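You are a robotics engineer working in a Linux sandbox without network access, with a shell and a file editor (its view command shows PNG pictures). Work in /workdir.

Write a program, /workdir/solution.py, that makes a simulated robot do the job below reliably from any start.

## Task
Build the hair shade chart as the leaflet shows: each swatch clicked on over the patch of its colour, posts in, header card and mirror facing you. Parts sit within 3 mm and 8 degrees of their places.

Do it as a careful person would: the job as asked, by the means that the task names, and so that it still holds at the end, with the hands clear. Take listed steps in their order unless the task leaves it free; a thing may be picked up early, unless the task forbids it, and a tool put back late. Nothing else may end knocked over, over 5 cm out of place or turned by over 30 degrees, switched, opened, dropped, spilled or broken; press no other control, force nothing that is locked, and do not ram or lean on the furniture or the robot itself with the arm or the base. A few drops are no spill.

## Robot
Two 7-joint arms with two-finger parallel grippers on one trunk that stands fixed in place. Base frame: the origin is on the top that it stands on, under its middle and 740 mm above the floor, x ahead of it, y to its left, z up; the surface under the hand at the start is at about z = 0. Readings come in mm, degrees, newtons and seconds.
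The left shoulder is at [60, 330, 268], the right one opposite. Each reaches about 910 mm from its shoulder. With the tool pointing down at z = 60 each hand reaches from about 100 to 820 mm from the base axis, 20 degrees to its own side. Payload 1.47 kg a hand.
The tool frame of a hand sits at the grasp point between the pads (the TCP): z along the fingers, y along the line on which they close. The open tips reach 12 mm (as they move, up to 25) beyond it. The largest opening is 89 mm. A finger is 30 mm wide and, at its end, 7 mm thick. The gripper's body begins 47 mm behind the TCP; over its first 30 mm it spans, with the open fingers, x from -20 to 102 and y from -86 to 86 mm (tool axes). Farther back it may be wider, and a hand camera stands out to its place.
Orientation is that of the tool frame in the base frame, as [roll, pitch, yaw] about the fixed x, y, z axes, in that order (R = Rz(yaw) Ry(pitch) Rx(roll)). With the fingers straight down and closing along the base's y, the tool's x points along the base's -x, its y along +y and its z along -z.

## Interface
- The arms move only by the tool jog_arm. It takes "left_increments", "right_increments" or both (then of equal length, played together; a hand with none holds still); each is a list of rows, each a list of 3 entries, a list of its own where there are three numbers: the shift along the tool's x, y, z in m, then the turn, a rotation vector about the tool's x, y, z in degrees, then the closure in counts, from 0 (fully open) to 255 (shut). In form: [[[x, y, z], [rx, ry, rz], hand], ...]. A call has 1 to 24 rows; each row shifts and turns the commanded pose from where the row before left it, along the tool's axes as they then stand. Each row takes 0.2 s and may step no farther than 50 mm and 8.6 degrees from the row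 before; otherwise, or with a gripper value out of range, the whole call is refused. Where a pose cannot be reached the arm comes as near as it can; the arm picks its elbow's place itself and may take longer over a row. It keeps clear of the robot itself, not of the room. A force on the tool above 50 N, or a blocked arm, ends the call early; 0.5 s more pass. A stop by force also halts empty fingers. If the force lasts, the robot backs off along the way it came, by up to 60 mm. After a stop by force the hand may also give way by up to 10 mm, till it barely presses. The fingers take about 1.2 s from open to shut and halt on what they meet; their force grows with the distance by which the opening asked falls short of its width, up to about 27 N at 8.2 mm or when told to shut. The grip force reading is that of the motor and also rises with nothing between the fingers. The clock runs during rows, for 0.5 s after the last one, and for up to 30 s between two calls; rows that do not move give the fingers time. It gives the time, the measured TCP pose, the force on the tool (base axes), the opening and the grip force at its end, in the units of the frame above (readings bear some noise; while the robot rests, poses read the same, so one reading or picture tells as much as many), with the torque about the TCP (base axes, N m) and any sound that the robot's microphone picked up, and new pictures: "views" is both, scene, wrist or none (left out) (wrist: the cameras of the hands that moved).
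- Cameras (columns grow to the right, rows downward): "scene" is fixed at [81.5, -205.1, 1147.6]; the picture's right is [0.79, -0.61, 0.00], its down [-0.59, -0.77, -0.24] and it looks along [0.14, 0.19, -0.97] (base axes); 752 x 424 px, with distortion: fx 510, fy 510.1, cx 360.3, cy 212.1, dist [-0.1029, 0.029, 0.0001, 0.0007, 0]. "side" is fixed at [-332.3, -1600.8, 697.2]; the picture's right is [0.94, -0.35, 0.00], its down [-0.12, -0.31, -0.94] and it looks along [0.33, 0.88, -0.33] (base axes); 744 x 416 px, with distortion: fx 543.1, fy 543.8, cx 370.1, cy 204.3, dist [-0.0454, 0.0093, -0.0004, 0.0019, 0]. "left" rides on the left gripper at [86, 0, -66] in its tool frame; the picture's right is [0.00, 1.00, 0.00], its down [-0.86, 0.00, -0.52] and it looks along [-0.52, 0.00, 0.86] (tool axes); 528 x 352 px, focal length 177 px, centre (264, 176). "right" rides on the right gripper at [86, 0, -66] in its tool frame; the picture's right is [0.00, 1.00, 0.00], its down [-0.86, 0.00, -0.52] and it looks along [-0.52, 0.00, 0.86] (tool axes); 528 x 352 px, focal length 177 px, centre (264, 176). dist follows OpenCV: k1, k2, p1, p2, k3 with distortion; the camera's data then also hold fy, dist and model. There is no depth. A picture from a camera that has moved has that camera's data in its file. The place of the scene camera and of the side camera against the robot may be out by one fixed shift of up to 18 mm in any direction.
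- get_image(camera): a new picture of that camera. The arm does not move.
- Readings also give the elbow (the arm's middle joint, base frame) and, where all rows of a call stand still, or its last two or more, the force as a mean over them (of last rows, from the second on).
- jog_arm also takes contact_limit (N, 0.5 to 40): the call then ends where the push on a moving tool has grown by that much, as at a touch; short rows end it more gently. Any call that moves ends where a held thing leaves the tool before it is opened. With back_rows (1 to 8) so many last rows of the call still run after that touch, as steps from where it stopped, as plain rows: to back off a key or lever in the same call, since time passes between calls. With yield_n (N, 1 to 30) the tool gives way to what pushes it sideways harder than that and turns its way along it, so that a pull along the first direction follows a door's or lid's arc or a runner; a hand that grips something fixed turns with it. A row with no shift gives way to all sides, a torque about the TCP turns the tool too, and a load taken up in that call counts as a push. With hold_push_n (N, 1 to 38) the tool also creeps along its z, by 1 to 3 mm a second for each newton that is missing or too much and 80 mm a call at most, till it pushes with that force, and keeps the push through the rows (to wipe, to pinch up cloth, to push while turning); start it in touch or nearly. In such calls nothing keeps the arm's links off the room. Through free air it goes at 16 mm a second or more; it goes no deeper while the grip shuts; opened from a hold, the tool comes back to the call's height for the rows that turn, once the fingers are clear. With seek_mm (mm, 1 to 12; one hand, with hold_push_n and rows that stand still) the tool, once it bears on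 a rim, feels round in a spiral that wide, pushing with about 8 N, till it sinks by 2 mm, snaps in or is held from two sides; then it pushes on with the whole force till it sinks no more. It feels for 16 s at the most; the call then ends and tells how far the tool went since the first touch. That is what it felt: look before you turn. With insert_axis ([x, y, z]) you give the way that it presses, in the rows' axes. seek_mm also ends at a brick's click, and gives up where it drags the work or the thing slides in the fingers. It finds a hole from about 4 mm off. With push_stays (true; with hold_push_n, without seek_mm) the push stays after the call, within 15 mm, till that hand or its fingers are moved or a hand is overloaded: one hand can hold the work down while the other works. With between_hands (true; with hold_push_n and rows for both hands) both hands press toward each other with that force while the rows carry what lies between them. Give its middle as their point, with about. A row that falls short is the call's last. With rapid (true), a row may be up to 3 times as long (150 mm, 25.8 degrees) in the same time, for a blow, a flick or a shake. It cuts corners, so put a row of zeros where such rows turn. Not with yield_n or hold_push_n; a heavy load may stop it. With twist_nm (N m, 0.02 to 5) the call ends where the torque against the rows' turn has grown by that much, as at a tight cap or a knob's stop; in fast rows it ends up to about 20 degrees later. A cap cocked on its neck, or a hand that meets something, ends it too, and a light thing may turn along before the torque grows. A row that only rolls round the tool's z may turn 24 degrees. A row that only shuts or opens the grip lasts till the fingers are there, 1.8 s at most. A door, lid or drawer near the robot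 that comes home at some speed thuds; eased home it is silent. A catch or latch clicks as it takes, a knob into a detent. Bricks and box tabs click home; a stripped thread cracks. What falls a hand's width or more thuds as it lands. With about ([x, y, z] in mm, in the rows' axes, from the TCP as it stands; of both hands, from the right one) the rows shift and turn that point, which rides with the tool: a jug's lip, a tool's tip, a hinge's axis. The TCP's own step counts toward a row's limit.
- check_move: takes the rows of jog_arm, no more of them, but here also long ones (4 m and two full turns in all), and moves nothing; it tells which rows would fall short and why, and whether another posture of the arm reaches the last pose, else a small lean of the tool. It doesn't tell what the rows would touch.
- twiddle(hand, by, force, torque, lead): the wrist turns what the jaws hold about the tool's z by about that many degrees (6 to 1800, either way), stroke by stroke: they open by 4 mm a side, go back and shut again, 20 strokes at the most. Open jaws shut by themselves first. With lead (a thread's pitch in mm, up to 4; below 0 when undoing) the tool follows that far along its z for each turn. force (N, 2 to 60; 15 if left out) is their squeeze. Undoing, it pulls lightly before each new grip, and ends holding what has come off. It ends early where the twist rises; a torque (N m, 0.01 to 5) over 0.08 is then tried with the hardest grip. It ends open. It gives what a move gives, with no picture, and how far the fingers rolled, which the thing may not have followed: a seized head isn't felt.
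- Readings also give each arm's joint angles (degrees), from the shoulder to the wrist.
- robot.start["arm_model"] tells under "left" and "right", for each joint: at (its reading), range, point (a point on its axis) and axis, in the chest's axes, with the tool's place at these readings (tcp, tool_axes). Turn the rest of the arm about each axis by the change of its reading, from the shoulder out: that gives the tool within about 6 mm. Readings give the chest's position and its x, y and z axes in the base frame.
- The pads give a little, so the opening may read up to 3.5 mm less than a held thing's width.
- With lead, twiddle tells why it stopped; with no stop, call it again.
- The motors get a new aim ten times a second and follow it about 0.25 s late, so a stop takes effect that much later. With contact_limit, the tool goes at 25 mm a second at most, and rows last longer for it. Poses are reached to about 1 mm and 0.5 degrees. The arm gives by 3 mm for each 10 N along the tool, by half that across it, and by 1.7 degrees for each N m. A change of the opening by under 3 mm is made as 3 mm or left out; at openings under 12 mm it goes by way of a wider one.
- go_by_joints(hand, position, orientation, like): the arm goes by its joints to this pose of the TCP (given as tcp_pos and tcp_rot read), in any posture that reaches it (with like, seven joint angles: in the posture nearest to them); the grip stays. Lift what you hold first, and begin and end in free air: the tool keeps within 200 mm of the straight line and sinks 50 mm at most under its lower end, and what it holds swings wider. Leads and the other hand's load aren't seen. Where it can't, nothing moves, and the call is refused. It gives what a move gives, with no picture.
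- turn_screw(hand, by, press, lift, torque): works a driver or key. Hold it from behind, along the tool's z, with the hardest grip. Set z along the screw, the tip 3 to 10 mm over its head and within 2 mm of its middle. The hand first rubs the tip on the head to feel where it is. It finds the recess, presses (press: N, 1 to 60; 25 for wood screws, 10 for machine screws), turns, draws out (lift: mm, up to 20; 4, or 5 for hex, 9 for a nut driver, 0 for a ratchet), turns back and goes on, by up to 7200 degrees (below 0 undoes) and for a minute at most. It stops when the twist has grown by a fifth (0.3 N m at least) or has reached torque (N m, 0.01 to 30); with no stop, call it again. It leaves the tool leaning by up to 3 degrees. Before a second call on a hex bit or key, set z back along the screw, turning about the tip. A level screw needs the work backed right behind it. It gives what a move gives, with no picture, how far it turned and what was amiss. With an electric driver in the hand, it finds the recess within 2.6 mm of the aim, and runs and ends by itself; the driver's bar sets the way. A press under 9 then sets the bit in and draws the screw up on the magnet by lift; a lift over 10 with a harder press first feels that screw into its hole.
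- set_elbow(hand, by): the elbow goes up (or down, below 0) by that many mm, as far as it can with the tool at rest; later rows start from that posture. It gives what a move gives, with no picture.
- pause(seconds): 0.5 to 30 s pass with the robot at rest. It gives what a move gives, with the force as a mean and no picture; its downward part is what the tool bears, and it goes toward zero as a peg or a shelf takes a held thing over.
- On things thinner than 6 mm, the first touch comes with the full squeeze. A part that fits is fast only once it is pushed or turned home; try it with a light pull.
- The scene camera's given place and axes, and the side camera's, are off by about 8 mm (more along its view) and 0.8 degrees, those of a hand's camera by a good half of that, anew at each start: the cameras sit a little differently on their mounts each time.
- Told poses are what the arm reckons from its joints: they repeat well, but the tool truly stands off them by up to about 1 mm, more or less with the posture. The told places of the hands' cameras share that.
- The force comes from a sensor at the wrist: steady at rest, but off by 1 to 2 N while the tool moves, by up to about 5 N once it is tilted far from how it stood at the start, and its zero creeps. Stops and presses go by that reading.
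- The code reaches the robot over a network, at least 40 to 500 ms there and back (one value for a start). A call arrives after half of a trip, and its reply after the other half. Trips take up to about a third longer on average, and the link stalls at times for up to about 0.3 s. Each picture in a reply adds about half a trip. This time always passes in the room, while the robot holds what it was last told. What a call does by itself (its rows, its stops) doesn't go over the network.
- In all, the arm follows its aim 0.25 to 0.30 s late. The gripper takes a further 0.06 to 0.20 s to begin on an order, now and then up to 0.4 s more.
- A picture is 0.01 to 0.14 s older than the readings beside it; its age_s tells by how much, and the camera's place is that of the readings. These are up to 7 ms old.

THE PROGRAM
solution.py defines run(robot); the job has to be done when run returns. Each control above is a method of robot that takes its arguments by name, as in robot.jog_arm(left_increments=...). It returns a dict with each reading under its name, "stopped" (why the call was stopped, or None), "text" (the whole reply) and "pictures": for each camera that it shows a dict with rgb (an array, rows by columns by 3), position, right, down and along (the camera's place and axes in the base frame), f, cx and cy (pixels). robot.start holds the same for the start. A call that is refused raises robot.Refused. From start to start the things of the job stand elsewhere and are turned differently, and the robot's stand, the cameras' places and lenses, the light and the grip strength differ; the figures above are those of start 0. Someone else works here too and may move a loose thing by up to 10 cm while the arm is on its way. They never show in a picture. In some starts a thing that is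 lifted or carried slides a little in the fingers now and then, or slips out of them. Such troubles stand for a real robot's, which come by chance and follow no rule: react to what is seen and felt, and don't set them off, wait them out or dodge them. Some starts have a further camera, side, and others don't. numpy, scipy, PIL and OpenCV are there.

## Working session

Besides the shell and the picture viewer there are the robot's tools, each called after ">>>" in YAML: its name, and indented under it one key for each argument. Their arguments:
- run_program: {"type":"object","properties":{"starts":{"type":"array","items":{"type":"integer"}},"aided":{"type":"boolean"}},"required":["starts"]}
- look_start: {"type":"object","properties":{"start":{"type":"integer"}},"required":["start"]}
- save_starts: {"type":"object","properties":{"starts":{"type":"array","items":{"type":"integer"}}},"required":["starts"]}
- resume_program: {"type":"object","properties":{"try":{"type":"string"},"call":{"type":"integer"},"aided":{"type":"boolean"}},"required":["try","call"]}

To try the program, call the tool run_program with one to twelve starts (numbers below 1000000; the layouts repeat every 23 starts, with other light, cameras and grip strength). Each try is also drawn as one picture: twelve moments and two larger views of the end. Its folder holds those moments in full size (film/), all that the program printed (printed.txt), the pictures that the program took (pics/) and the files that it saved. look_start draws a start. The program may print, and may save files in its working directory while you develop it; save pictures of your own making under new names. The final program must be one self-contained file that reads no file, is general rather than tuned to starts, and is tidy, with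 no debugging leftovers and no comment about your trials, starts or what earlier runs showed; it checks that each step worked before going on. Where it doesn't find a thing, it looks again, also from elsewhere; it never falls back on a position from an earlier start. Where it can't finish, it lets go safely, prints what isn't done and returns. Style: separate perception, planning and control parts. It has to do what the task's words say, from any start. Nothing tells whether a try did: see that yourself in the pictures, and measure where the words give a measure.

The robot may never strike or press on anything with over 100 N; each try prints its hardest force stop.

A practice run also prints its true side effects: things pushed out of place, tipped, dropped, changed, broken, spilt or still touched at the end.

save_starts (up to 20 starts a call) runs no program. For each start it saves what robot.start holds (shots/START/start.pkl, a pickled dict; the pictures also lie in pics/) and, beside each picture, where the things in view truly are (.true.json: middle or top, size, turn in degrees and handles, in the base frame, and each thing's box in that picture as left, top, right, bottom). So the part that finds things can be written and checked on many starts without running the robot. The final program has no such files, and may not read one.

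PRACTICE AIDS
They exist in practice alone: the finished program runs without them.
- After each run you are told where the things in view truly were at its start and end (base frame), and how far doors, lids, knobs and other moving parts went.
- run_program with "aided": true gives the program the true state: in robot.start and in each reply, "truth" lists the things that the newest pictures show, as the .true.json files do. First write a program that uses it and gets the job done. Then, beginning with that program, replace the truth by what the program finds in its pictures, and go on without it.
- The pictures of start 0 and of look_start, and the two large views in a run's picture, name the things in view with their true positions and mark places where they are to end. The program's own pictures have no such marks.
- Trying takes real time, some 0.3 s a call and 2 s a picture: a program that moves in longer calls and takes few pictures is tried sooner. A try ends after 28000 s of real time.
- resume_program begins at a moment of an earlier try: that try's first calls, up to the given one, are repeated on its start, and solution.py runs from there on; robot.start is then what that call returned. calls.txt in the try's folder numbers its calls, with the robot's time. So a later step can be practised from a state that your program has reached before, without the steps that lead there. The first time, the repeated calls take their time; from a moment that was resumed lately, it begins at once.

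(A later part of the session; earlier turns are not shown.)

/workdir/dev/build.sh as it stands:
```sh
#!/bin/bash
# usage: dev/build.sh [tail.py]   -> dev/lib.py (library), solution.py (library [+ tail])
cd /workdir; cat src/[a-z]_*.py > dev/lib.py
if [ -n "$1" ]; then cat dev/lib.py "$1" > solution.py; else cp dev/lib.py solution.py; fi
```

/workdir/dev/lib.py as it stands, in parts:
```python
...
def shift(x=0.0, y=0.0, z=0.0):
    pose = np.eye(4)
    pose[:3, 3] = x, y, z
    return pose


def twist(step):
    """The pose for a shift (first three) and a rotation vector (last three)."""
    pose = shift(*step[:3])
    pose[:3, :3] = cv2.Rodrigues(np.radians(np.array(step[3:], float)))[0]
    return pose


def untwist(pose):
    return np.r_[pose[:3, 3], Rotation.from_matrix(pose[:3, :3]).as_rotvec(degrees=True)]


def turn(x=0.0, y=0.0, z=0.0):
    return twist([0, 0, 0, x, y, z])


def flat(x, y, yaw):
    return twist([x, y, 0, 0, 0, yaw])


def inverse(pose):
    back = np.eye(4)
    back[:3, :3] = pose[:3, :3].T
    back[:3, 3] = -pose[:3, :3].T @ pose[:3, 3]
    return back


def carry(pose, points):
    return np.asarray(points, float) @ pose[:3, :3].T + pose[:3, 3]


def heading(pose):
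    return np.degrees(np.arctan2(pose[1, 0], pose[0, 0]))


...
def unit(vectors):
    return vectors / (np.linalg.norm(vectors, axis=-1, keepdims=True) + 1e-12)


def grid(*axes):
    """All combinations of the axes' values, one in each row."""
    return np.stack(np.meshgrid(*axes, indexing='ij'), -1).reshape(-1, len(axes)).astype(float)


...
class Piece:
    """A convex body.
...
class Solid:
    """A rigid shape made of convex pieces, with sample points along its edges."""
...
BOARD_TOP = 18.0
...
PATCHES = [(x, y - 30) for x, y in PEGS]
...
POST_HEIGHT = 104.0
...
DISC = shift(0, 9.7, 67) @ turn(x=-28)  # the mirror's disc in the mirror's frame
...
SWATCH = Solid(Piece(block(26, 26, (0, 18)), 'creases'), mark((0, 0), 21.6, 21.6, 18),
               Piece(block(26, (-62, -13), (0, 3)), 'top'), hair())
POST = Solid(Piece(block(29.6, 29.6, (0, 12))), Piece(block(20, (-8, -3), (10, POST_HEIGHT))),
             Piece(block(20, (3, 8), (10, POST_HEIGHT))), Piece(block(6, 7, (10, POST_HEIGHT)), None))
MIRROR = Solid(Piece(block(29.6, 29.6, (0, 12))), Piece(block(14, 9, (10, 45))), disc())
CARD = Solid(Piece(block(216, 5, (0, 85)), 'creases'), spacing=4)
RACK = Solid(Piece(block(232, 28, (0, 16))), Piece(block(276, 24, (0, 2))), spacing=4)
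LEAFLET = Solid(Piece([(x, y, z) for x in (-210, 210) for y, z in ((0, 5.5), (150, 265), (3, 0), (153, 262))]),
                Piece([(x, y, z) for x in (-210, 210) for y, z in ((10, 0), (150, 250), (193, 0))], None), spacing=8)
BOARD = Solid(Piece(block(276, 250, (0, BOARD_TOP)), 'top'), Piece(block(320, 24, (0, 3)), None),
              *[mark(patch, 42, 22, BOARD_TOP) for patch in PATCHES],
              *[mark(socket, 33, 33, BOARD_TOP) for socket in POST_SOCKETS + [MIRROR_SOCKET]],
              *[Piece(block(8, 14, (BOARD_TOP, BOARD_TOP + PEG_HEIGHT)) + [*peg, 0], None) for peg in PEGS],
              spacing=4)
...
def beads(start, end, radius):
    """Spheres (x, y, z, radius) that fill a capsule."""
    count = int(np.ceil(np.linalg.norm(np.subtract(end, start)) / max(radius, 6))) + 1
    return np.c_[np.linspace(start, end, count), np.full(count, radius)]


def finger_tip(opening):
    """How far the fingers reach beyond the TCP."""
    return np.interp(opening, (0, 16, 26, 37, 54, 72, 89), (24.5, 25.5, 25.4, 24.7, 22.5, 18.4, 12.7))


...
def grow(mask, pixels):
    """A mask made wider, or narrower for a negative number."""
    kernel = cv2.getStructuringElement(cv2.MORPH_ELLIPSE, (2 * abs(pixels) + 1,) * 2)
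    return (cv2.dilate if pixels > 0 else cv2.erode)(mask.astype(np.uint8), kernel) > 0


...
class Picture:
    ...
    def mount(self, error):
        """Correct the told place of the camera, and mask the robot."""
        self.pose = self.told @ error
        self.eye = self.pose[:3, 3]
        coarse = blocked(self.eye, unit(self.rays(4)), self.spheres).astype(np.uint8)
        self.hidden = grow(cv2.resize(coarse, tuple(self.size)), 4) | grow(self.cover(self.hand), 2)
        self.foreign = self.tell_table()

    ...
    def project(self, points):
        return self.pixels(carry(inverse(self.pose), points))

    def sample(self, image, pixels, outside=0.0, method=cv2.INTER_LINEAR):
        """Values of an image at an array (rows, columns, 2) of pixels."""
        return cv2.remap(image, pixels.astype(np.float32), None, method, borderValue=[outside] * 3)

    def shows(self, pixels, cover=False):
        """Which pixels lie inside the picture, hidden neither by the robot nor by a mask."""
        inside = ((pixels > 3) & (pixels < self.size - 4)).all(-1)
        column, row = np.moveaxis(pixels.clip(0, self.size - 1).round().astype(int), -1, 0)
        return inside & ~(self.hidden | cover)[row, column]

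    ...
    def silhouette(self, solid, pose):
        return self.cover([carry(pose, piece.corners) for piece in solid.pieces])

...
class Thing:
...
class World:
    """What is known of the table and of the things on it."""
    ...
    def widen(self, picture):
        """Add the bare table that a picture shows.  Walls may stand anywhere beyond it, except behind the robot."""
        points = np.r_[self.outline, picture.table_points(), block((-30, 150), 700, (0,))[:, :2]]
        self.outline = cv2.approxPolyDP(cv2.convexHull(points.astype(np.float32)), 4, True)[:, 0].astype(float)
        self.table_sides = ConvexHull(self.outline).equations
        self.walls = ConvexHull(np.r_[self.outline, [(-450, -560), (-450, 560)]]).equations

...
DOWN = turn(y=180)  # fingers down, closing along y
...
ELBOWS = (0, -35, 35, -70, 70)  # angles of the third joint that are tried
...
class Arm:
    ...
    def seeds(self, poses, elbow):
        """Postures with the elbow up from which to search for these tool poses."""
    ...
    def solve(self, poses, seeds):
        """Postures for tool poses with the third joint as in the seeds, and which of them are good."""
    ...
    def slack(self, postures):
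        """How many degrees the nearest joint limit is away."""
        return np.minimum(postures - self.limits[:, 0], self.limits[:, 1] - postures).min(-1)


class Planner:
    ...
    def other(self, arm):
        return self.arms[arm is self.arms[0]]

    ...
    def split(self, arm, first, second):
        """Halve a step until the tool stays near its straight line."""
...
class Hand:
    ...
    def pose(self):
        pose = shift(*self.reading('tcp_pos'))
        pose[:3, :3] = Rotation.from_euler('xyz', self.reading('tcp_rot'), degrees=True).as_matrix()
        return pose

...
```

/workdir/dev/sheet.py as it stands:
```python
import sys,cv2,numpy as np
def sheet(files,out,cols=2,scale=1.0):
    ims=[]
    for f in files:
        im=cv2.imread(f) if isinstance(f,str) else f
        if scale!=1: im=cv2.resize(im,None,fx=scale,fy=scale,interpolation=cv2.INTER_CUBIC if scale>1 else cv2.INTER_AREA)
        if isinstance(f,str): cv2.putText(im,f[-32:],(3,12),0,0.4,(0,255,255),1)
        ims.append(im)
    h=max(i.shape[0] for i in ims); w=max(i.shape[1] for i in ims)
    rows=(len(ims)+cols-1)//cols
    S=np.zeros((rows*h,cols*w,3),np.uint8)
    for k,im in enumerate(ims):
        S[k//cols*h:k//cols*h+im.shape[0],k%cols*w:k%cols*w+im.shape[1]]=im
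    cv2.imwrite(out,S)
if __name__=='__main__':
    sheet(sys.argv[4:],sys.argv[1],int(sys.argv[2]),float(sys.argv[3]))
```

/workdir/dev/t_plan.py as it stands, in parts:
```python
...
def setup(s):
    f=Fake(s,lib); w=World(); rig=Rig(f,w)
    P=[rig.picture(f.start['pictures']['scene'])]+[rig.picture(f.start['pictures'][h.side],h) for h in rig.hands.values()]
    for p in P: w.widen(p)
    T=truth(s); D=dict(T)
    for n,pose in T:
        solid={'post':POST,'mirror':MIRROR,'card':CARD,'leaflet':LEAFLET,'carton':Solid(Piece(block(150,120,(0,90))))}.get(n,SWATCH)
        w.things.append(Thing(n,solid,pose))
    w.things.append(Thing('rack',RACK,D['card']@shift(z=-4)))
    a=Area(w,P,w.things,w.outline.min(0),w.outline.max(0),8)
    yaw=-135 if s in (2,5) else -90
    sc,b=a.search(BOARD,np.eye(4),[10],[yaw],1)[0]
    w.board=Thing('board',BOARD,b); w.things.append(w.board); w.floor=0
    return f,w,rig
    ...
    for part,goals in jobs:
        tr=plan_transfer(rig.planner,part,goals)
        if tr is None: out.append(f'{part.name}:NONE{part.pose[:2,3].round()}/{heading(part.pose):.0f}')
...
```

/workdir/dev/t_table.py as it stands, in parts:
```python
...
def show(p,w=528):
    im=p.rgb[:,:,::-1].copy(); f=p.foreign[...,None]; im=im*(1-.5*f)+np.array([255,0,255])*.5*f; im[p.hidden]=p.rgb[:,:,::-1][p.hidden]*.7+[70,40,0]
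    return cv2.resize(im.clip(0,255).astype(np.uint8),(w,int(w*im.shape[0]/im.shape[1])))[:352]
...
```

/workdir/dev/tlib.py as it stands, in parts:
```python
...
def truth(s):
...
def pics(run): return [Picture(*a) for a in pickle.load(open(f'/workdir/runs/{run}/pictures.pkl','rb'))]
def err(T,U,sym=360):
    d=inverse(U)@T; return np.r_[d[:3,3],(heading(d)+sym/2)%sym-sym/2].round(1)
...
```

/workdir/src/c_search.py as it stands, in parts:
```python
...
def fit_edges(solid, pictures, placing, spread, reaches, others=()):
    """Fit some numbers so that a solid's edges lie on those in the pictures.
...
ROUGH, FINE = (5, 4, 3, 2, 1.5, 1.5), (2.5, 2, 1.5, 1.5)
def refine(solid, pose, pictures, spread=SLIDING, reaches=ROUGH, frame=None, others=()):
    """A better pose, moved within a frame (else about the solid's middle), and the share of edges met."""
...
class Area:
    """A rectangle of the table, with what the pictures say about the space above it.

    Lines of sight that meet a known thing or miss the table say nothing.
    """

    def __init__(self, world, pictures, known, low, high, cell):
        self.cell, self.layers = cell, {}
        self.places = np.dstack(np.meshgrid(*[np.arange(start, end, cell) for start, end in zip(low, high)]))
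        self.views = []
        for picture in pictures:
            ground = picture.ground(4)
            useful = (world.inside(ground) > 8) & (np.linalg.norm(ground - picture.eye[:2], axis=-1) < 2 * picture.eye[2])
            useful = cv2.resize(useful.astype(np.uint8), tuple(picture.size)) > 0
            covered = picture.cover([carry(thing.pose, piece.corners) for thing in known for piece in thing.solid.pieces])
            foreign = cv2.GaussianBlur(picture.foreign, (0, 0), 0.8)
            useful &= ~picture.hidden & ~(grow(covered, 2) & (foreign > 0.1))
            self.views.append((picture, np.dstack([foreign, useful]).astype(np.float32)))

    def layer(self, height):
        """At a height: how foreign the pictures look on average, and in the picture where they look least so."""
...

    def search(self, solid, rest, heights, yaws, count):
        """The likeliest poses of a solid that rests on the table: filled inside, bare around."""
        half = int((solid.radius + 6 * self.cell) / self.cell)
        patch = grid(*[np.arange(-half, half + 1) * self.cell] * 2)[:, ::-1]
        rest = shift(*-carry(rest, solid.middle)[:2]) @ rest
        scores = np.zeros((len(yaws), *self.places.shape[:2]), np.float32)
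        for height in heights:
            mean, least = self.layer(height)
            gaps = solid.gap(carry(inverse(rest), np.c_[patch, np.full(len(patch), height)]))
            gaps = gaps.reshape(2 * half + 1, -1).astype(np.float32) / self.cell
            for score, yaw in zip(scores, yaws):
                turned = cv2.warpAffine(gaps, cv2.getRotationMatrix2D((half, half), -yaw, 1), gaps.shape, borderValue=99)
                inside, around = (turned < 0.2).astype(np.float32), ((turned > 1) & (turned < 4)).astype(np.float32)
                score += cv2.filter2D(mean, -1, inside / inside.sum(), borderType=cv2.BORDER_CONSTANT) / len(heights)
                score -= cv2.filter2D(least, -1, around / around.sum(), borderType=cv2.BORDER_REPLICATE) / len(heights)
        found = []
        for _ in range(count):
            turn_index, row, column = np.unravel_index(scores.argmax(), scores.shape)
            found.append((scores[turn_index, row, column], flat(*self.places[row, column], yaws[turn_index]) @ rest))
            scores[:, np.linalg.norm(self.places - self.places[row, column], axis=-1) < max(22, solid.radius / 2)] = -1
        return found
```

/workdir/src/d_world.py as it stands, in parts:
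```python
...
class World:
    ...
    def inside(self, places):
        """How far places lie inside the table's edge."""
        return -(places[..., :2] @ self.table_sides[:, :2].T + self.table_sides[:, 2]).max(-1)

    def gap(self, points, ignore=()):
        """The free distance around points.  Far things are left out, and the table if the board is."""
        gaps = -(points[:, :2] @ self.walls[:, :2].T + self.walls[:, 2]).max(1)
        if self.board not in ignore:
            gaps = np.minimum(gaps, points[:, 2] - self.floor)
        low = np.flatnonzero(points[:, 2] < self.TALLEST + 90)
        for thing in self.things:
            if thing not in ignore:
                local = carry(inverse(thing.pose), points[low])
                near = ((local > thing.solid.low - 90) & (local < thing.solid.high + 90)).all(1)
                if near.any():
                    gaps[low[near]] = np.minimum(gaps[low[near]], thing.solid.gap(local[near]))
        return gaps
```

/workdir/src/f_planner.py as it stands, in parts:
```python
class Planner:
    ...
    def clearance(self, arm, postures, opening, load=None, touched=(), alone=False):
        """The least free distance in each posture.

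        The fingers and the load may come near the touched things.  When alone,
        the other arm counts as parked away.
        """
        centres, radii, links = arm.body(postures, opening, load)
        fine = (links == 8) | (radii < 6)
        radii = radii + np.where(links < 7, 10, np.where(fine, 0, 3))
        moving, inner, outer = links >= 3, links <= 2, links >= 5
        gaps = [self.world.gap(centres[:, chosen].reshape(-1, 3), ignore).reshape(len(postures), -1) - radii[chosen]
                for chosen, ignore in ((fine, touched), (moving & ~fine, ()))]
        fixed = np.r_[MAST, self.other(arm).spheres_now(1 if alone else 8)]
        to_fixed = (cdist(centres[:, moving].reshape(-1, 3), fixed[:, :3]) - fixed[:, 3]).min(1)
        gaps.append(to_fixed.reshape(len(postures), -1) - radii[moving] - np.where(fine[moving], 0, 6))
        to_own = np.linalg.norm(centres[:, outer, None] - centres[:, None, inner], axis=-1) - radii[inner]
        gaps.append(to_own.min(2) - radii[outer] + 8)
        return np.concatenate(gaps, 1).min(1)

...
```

```bash
cd /workdir; cat > src/g_grips.py <<'E'


# ---- gripping and carrying parts --------------------------------------------

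class Grip:
    """A pinch on a part: at the origin of a frame, along its y, with the hand leaning about that line."""

    def __init__(self, frame, width, lean, cost, play=15):
        self.tool = frame @ turn(y=lean) @ DOWN @ shift(z=10 - finger_tip(width))
        self.width, self.way_out = width, frame[:3, 2]
        self.cost = cost + (lean / 12) ** 2
        self.opening, self.release = max(width + play, 32), max(width + 8, 16)

    def hover(self, pose, rise=None):
        """The tool backed away from the part; by default until it is above all small things."""
        tip = carry(pose @ self.tool, (0, 0, finger_tip(self.width)))
        way_out = pose[:3, :3] @ self.way_out
        return shift(*way_out * (max(60, (122 - tip[2]) / way_out[2]) if rise is None else rise)) @ pose @ self.tool


def grips(frame, width, leans, cost=0.0, play=15):
    """Pinches with the camera on either side."""
    return [Grip(frame @ turn(z=yaw), width, lean, cost, play) for yaw in (0, 180) for lean in leans]


def swatch_grips(leans, rolls=(0,), cost=0.0, play=15):
    """The head is held by its sides, with the fingertips just above its underside."""
    found = []
    for lean, roll in grid(leans, rolls):
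        height = 3 + 15 * abs(np.sin(np.radians(lean))) + 10 * np.cos(np.radians(lean)) + 0.4 * abs(roll)
        found += grips(shift(z=height) @ turn(y=roll) @ turn(z=90), 26, [lean], cost, play)
    return found


LEANS = (0, 15, -15, 28, -28, 40, -40, 52)
GRIPS = {
    SWATCH: swatch_grips(LEANS) + swatch_grips(LEANS[:5], cost=8, play=8),
    POST: grips(shift(z=72), 16, LEANS) + grips(shift(z=72) @ turn(z=90), 20, LEANS, cost=1),
    MIRROR: grips(shift(*DISC[:3, 3]) @ turn(z=90), 58, LEANS) + grips(DISC @ shift(z=10), 8, LEANS, cost=6),
    CARD: [grip for along in (0, -40, 40) for grip in grips(shift(along, 0, 66), 5, LEANS[:5], cost=abs(along) / 5)]}
ASKEW_GRIPS = {SWATCH: swatch_grips((0, 20, -20), (-15, 15), cost=8, play=12)}  # only to fetch a part from a tight spot
FEET = [(x, y, 6, 9) for x, y in grid((-8, 8), (-8, 8))]
FILLINGS = {SWATCH: beads((0, 0, 9), (0, -50, 9), 15),
            POST: np.r_[beads((0, 0, 30), (0, 0, 96), 13), FEET],
            MIRROR: np.r_[[(*DISC[:3, 3], 30), (0, 0, 28, 12)], FEET],
            CARD: np.concatenate([beads((-102, 0, z), (102, 0, z), 8) for z in (6, 42, 79)])}
LIFT = 55.0  # how high above its place a part is carried


def load_of(solid, held):
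    """Spheres in the tool frame that fill a part which sits in the hand with a pose."""
    return np.c_[carry(held, FILLINGS[solid][:, :3]), FILLINGS[solid][:, 3]]


@dataclass
class Reach:
    """How a hand comes down on a part and lifts it."""
    cost: float
    postures: np.ndarray  # from hovering (first) by the grip to the lifted part (last)


@dataclass
class Transfer:
    cost: float
    arm: Arm
    grip: Grip
    goal: np.ndarray
    pick: Reach
    place: Reach


class Errand:
    """Plans how a part gets to its goal: directly, or by way of a free spot where it is gripped anew."""

    EASY = 18.0  # a transfer that costs no more is taken as it is

    def __init__(self, planner, part, failed=()):
        self.planner, self.world, self.part, self.failed = planner, planner.world, part, list(failed)
        self.reaches = {}

    def reach(self, arm, grip, pose, opening):
        key = arm, grip, pose.tobytes(), opening
        if key not in self.reaches:
            self.reaches[key] = self.find_reach(arm, grip, pose, opening)
        return self.reaches[key]

    def find_reach(self, arm, grip, pose, opening):
        top, bottom = grip.hover(pose), grip.hover(pose, 0)
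        tools = np.array([shift(*share * (top - bottom)[:3, 3]) @ bottom for share in (1, 0.7, 0.45, 0.2, 0)]
                         + [shift(z=share * LIFT) @ bottom for share in (0.5, 1)])
        load, best = load_of(self.part.solid, inverse(grip.tool)), None
        touched = [self.part, self.world.board]
        holders = touched + [thing for thing in self.world.things
                             if thing.solid.gap(carry(inverse(thing.pose) @ pose, self.part.solid.corners)).min() < 4]
        for elbow in ELBOWS:
            if best and best.cost <= abs(elbow) / 12:
                break
            postures, good = arm.solve(tools, arm.seeds(tools, elbow))
            if good.all() and np.ptp(postures, axis=0).max() < 60:
                clear = min(self.planner.clearance(arm, postures[:5], opening, None, touched, alone=True).min(),
                            self.planner.clearance(arm, postures[5:], grip.width, load, holders, alone=True).min() + 5)
                cost = abs(elbow) / 12 + 2 * max(0, 9 - clear) + 0.5 * max(0, 25 - arm.slack(postures).min())
                if clear > 0 and (not best or cost < best.cost):
                    best = Reach(cost, postures)
        return best

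    def direct(self, start, goals, choices, limit=np.inf):
        """The cheapest transfer from a pose to one of some goals; None if there is none within a cost."""
        options = [(grip.cost + 6 * self.failed.count((arm, grip)) + np.linalg.norm(start[:3, 3] - arm.foot) / 400, arm, grip)
                   for arm in self.planner.arms for grip in choices]
        best = None
        for cost, arm, grip in sorted(options, key=lambda option: option[0]):
            pick = cost < limit and self.reach(arm, grip, start, grip.opening)
            for goal in goals if pick and cost + pick.cost < limit else ():
                place = self.reach(arm, grip, goal, grip.release)
                total = cost + pick.cost + place.cost if place else np.inf
                if total < limit:
                    best, limit = Transfer(total, arm, grip, goal, pick, place), total
        return best

    def free_spots(self):
        """Places with room all round, those near the part and near the board first."""
        places = grid(*[np.arange(low, high, 30) for low, high in zip(self.world.outline.min(0), self.world.outline.max(0))], [30])
        places = places[self.world.inside(places) > 70]
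        room = self.world.gap(places, [self.part], table=False)
        robot = (cdist(places[:, :2], [(0, 0), *[arm.foot[:2] for arm in self.planner.arms]]) - [110, 150, 150]).min(1)
        room = np.minimum(room, robot)
        away = cdist(places, [self.part.pose[:3, 3], self.world.board.pose[:3, 3]]).sum(1)
        spots = []
        for index in np.argsort(away - 8 * np.minimum(room, 90)):
            if room[index] > 55 and all(np.linalg.norm(places[index, :2] - spot) > 90 for spot in spots):
                spots.append(places[index, :2])
        return spots[:8]

    def plan(self, goals):
        """The next transfer of the part; None if it cannot be brought to any of the goals."""
        solid, start = self.part.solid, self.part.pose
        best = self.direct(start, goals, GRIPS[solid])
        limit = best.cost - 5 if best else np.inf
        if limit < self.EASY or solid is CARD:
            return best
        for spot in self.free_spots():
            for yaw in (0, 45, -45, 90, -90, 135, -135, 180):
                stop = flat(*spot, heading(start) + yaw) @ shift(*-solid.middle[:2])
                first = self.direct(start, [stop], GRIPS[solid] + ASKEW_GRIPS.get(solid, []), limit)
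                if first and self.direct(stop, goals, GRIPS[solid], 12):
                    best, limit = first, first.cost - 5
                    if limit < self.EASY:
                        return best
        return best
E
python3 - <<'E'
s=open('/workdir/src/d_world.py').read()
s=s.replace('''    def gap(self, points, ignore=()):
        """The free distance around points.  Far things are left out, and the table if the board is."""
''','''    def gap(self, points, ignore=(), table=True):
        """The free distance around points; far things are left out."""
''').replace("        if self.board not in ignore:\n","        if table:\n")
open('/workdir/src/d_world.py','w').write(s)
s=open('/workdir/src/f_planner.py').read()
s=s.replace("self.world.gap(centres[:, chosen].reshape(-1, 3), ignore).reshape","self.world.gap(centres[:, chosen].reshape(-1, 3), ignore, not ignore).reshape")
s=s.replace("The fingers and the load may come near the touched things.  When alone,\n        the other arm counts as parked away.","The fingers and the load may come near the touched things, if any, and then\n        near the table too.  When alone, the other arm counts as parked away.")
open('/workdir/src/f_planner.py','w').write(s)
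s=open('/workdir/dev/t_plan.py').read()
s=s[:s.index("        tr=plan_transfer")]+'''        for leg in range(3):
            tr=Errand(rig.planner,part).plan(goals)
            if tr is None: out.append(f'{part.name}:NONE{part.pose[:2,3].round()}/{heading(part.pose):.0f}'); break
            done=any(tr.goal is g for g in goals)
            if tr.cost>14 or not done or leg: out.append(f'{part.name}{"" if done else ">"+str(tr.goal[:2,3].round())}:{tr.arm.side[0]}{tr.cost:.0f}(g{tr.grip.cost:.0f} p{tr.pick.cost:.0f} q{tr.place.cost:.0f})')
            part.pose=tr.goal
            if done: break
        part.pose=goals[0]
    print(s,len(jobs),' '.join(out),f'{time.time()-t:.1f}s')
'''
open('/workdir/dev/t_plan.py','w').write(s)
E
dev/build.sh; python3 dev/t_plan.py
```

```text
0 12  1.9s
1 12  1.4s
2 12  1.6s
3 12 brown>[294. 445.]:l17(g11 p6 q0) brown:l5(g2 p3 q0) pink:r19(g5 p8 q5) 4.1s
4 12  1.8s
5 12 red>[590. 346.]:l8(g5 p1 q0) red:l3(g0 p0 q2) orange>[281. 411.]:l8(g5 p2 q0) orange:r3(g2 p0 q0) 5.3s
6 12 silver:NONE[160. 360.]/12 2.4s
7 12 gold:NONE[ 539. -520.]/-122 4.0s
8 12 pink>[ 232. -166.]:l3(g2 p0 q0) pink:l1(g0 p0 q0) 2.9s
9 12  2.0s
10 12 orange>[338. 275.]:l26(g11 p13 q1) orange:r2(g0 p0 q0) 4.0s
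11 12 brown:NONE[ 82. 434.]/171 2.9s
12 12 black>[182. -71.]:l14(g11 p0 q2) black:r2(g2 p0 q0) brown>[293. 370.]:r10(g8 p0 q0) brown:r3(g2 p0 q0) silver:l27(g11 p15 q0) 5.5s
13 11  1.5s
14 12  1.3s
15 12 silver>[315. 326.]:l26(g11 p14 q0) silver:r2(g0 p0 q0) 3.1s
16 12  1.3s
17 12 purple:l16(g5 p3 q6) 2.2s
18 12 mirror:r15(g11 p3 q0) 1.9s
19 12  1.7s
20 12 purple:l21(g2 p9 q10) 2.6s
21 12  1.4s
22 12  2.3s
```

```bash
cd /workdir; sed -i 's/swatch_grips((0, 20, -20), (-15, 15), cost=8, play=12)/swatch_grips((0, 20, -20, 38, -38, 50), (-15, 15), cost=8, play=12)/' src/g_grips.py; dev/build.sh; python3 dev/t_plan.py 6 7 10 11 12 15; python3 dev/sheet.py v/a.png 2 1.0 shots/{6,7,11,15}/pics/000_scene.png
```

```text
6 12 silver>[276. 249.]:l43(g25 p17 q0) silver:r2(g0 p0 q0) 2.8s
7 12 gold:NONE[ 539. -520.]/-122 4.4s
10 12 orange>[338. 275.]:l26(g11 p13 q1) orange:r2(g0 p0 q0) 4.1s
11 12 brown>[278. 386.]:l23(g18 p5 q0) brown:r3(g2 p0 q0) 3.3s
12 12 black>[182. -71.]:l14(g11 p0 q2) black:r2(g2 p0 q0) brown>[293. 370.]:r10(g8 p0 q0) brown:r3(g2 p0 q0) silver:l27(g11 p15 q0) 5.3s
15 12 silver>[342. 363.]:r30(g18 p10 q0) silver:r3(g2 p0 q0) 3.5s
```

View /workdir/v/a.png

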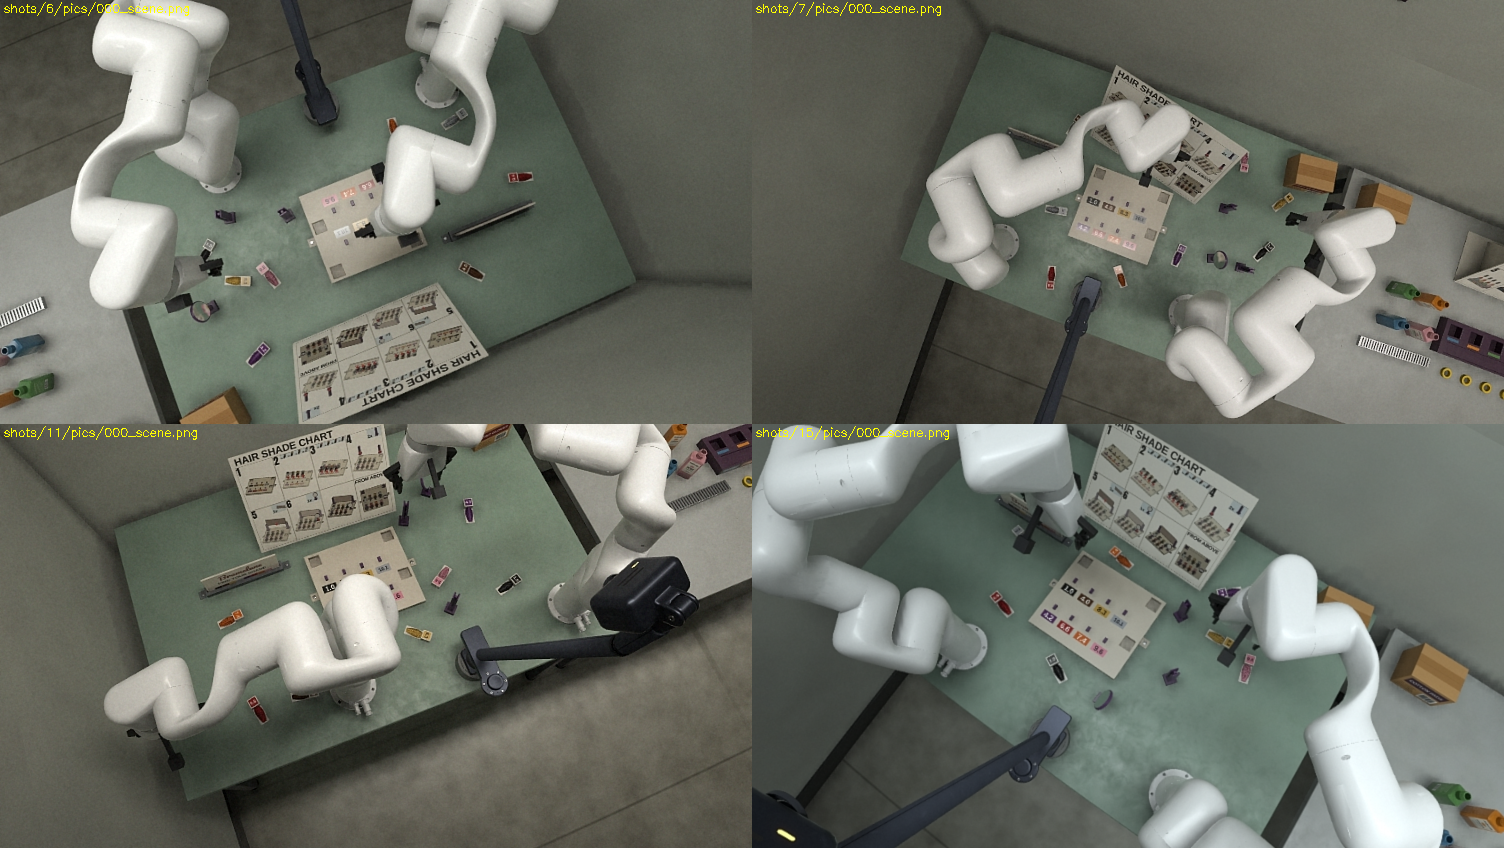

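```bash
cd /workdir
cat > src/d_xfind.py <<'E'


# ---- finding the things ------------------------------------------------------

# For each kind of part: its name, the heights at which it is sought, and the turns that leave its outline much the same.
KINDS = {SWATCH: ('swatch', (8,), (0, 180)), POST: ('post', (30, 60, 90), (0, 45, 90, 135)),
         MIRROR: ('mirror', (6, 55, 70, 85), (0, 180))}
LABEL_SPOTS = grid(np.linspace(-9, 9, 7), (-9, -6, 6, 9), [18])
HAIR_SPOTS = grid((-4, 0, 4), np.linspace(-44, -22, 6), [12])
PATCH_SPOTS = grid((-18, -15, 15, 18), np.linspace(-8, 8, 5), [BOARD_TOP])
PRINT_SPOTS = grid(np.linspace(-70, 70, 57), [0], np.linspace(30, 76, 16))


def best_turn(solid, pose, pictures, turns, *settings, **options):
    """Refine a pose from several turns about the solid's middle; gives the best pose and its share of edges met."""
    middle = shift(*carry(pose, solid.middle))
    return max((refine(solid, middle @ turn(z=yaw) @ inverse(middle) @ pose, pictures, *settings, **options) for yaw in turns),
               key=lambda fit: fit[1])


def calibrate(board, pictures):
    """The mounting error of one hand's camera, the board's pose as it sees it, and the share of edges met."""
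    numbers, met = fit_edges(BOARD, pictures, lambda numbers, picture:
                             inverse(picture.told @ twist(numbers[:6])) @ board @ flat(*numbers[6:]),
                             (4, 4, 4, 0.5, 0.5, 0.5, 8, 8, 3), (8, 6, *ROUGH))
    return twist(numbers[:6]), board @ flat(*numbers[6:]), met


def find_board(world, pictures):
    """The board's rough pose; None if it does not show."""
    pose = Area(world, pictures, [], 8).search(BOARD, [10], range(0, 180, 5), 1)[0][1]
    own = max(([picture for picture in pictures if picture.side == side] for side in ('left', 'right')), key=len)
    poses = [refine(BOARD, pose @ turn(z=yaw), pictures, reaches=(8, 6, 4, 3))[0] for yaw in (0, 180)]
    _, pose, met = max((calibrate(pose, own) for pose in poses), key=lambda fit: fit[2])
    return pose if met > 0.7 else None


def find_large(world, pictures, solid, heights):
    """The pose of a large thing; None if it does not show."""
    pose = Area(world, pictures, world.things, 6).search(solid, heights, range(0, 360, 5), 1)[0][1]
    pose, met = best_turn(solid, pose, pictures, (0, 180), (20, 20, 0, 0, 0, 8), (10, 8, 6, *ROUGH), others=world.things)
    return pose if met > 0.5 else None


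def find_card(rack, pictures):
    """The pose of the card that stands or leans in the rack; None if it does not show."""
    slot = rack @ shift(z=4)
    pose, met = max((refine(CARD, slot @ shift(y=aside) @ turn(x=lean), pictures, (4, 2, 0, 4, 0, 1), frame=slot)
                     for aside, lean in grid((-2, 2), (-6, -3, 0, 3, 6))), key=lambda fit: fit[1])
    return pose if met > 0.5 else None


def print_contrast(card, pictures):
    """How much print shows on the face of the card that is at the front in a pose."""
    contrasts = [0.0]
    for picture in pictures:
        pixels = picture.project(carry(card, PRINT_SPOTS - [0, 2.5, 0]))
        shown = picture.shows(pixels)
        if shown.mean() > 0.7 and unit(carry(inverse(card), picture.eye) - CARD.middle)[1] < -0.4:
            contrasts.append(np.ptp(np.percentile(picture.sample(picture.look, pixels[shown][None])[0, :, 0], (10, 90))))
    return np.median(contrasts[1:] or contrasts)


def find_parts(world, pictures, wanted, around=None):
    """Loose parts that are not yet known, at most so many of each solid, anywhere or around a place."""
    area, candidates, found = Area(world, pictures, world.things, 3, around), [], []
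    for solid, count in wanted.items():
        name, heights, turns = KINDS[solid]
        for score, pose in area.search(solid, heights, range(0, 45 if solid is POST else 360, 15), count + 3):
            pose, met = best_turn(solid, pose, pictures, turns, (6, 6, 0, 0, 0, 15), ROUGH[2:], others=world.things)
            if score > 0.55 and met > 0.6:
                candidates.append((score + 2 * met, Thing(name, solid, pose)))
    for _, part in sorted(candidates, key=lambda candidate: -candidate[0]):
        middle = carry(part.pose, part.solid.middle * [1, 1, 0.1])
        free = all(other.solid.gap(carry(inverse(other.pose), middle)) > 8 for other in found + world.things)
        if free and sum(other.solid is part.solid for other in found) < wanted[part.solid]:
            found.append(part)
    return found


def find_clutter(world, pictures):
    """Boxes, a little taller than a post, around whatever else stands on the table."""
    area = Area(world, pictures, world.things, 4)
    mean, least = area.layer(10)
    count, labels = cv2.connectedComponents(grow(grow((mean > 0.6) & (least > 0.4), -3), 3).astype(np.uint8))
    outlines = [cv2.convexHull(area.places[labels == label].astype(np.float32))[:, 0] for label in range(1, count)]
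    return [Thing('clutter', Solid(Piece([(x, y, z) for x, y in outline for z in (0, POST_HEIGHT + 2)], None)), np.eye(4))
            for outline in outlines]


def colour_at(points, pictures):
    """The usual look of a patch of points, against that of the table."""
    looks = []
    for picture in sorted(pictures, key=lambda picture: np.linalg.norm(picture.eye - points[0])):
        pixels = picture.project(points)
        if picture.shows(pixels).all():
            looks.append(np.median(picture.sample(picture.look, pixels[None])[0], 0) - picture.table)
    return np.median(looks[:7], 0) if looks else np.zeros(3)


def swatch_colour(pose, pictures):
    return (colour_at(carry(pose, LABEL_SPOTS), pictures) + colour_at(carry(pose, HAIR_SPOTS), pictures)) / 2


def pair_colours(first, second):
    """For each of the first colours, the number of its match among the second."""
    first, second = [(colours - np.mean(colours, 0)) / np.std(colours, 0) * [0.6, 1, 1] for colours in (first, second)]
    return linear_sum_assignment(cdist(first, second, 'sqeuclidean'))[1]


def has_gone(thing, picture):
    """Whether a picture shows bare table where a thing should be."""
    inner = grow(picture.silhouette(thing.solid, thing.pose), -1) & ~picture.hidden
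    return inner.sum() > 60 and picture.foreign[inner].mean() < 0.3
E
python3 - <<'E'
s=open('/workdir/src/c_search.py').read()
s=s.replace('''    """A rectangle of the table, with what the pictures say about the space above it.
''','''    """The table, or the part of it around a place, with what the pictures say about the space above it.
''')
s=s.replace('''    def __init__(self, world, pictures, known, low, high, cell):
        self.cell, self.layers = cell, {}
''','''    def __init__(self, world, pictures, known, cell, around=None):
        low, high = (world.outline.min(0), world.outline.max(0)) if around is None else (around[:2] - 220, around[:2] + 220)
        self.cell, self.layers = cell, {}
''')
s=s.replace("def search(self, solid, rest, heights, yaws, count):","def search(self, solid, heights, yaws, count, rest=np.eye(4)):")
open('/workdir/src/c_search.py','w').write(s)
s=open('/workdir/dev/t_plan.py').read()
s=s.replace("a=Area(w,P,w.things,w.outline.min(0),w.outline.max(0),8)","a=Area(w,P,w.things,8)").replace("a.search(BOARD,np.eye(4),[10],[yaw],1)","a.search(BOARD,[10],[yaw],1)")
open('/workdir/dev/t_plan.py','w').write(s)
E
dev/build.sh; cat > dev/t4.py <<'E'
from tlib import *
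names='black brown gold silver purple red orange pink'.split()
ims=[]
for s in (0,2,11,12):
    t=time.time(); P=pics(f'011_start{s}'); w=World(); T=truth(s); D=dict(T)
    for p in P: w.widen(p)
    P=[p for p in P if p.side]
    b=find_board(w,P)
    for side in ('left','right'):
        own=[p for p in P if p.side==side]; e,bb,met=calibrate(b,own)
        for p in own: p.mount(e)
    w.things.append(Thing('board',BOARD,bb))
    w.things.append(Thing('leaflet',LEAFLET,find_large(w,P,LEAFLET,[20,100])))
    w.things.append(Thing('rack',RACK,find_large(w,P,RACK,[8])))
    c=find_card(w.things[-1].pose,P); w.things.append(Thing('card',CARD,c))
    print(s,'card',untwist(inverse(D['card'])@c).round(1),print_contrast(c,P),print_contrast(c@turn(z=180),P))
    parts=find_parts(w,P,{SWATCH:8,POST:2,MIRROR:1}); w.things+=parts
    sw=[p for p in parts if p.solid is SWATCH]
    order=pair_colours(np.array([colour_at(carry(bb,PATCH_SPOTS+[*p,0]),P) for p in PATCHES]),np.array([swatch_colour(p.pose,P) for p in sw]))
    print(len(parts),[np.abs(err(sw[k].pose,D[n])).max() for n,k in zip(names,order)])
    cl=find_clutter(w,P); print([(c.solid.low[:2].round(),c.solid.high[:2].round()) for c in cl],D.get('carton',np.eye(4))[:2,3],time.time()-t)
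E
python3 dev/t4.py
```

```text
0 card [   0.4   -4.2   -0.     0.    -3.3 -179.9] 0.1924275398254398 0.4195620536804201
11 [np.float64(1.5), np.float64(0.9), np.float64(0.5), np.float64(1.0), np.float64(1.2), np.float64(1.3), np.float64(1.1), np.float64(0.5)]
[(array([ 623., -638.]), array([ 751., -478.]))] [ 680. -550.] 10.17267394065857
2 card [  1.7   1.4   0.1   0.    0.5 179.8] 0.0 0.40578083992004377
11 [np.float64(2.2), np.float64(1.6), np.float64(2.6), np.float64(1.6), np.float64(0.4), np.float64(1.4), np.float64(1.2), np.float64(1.8)]
[(array([ 152., -537.]), array([ 308., -365.]))] [0. 0.] 11.119323492050171
11 card [   1.     3.6   -0.1    0.     5.  -179.9] 0.20995438098907515 0.4477571964263918
11 [np.float64(1.7), np.float64(1.7), np.float64(0.8), np.float64(0.2), np.float64(0.7), np.float64(1.2), np.float64(0.9), np.float64(1.2)]
[(array([ 622., -431.]), array([ 746., -279.]))] [0. 0.] 8.908323049545288
12 card [  0.1   1.1   0.1  -0.   -0.8 179.8] 0.0 0.45911345481872523
11 [np.float64(0.2), np.float64(0.3), np.float64(0.1), np.float64(0.6), np.float64(1.0), np.float64(1.1), np.float64(0.6), np.float64(0.8)]
[(array([ 569., -476.]), array([ 689., -328.]))] [0. 0.] 9.029646635055542
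```

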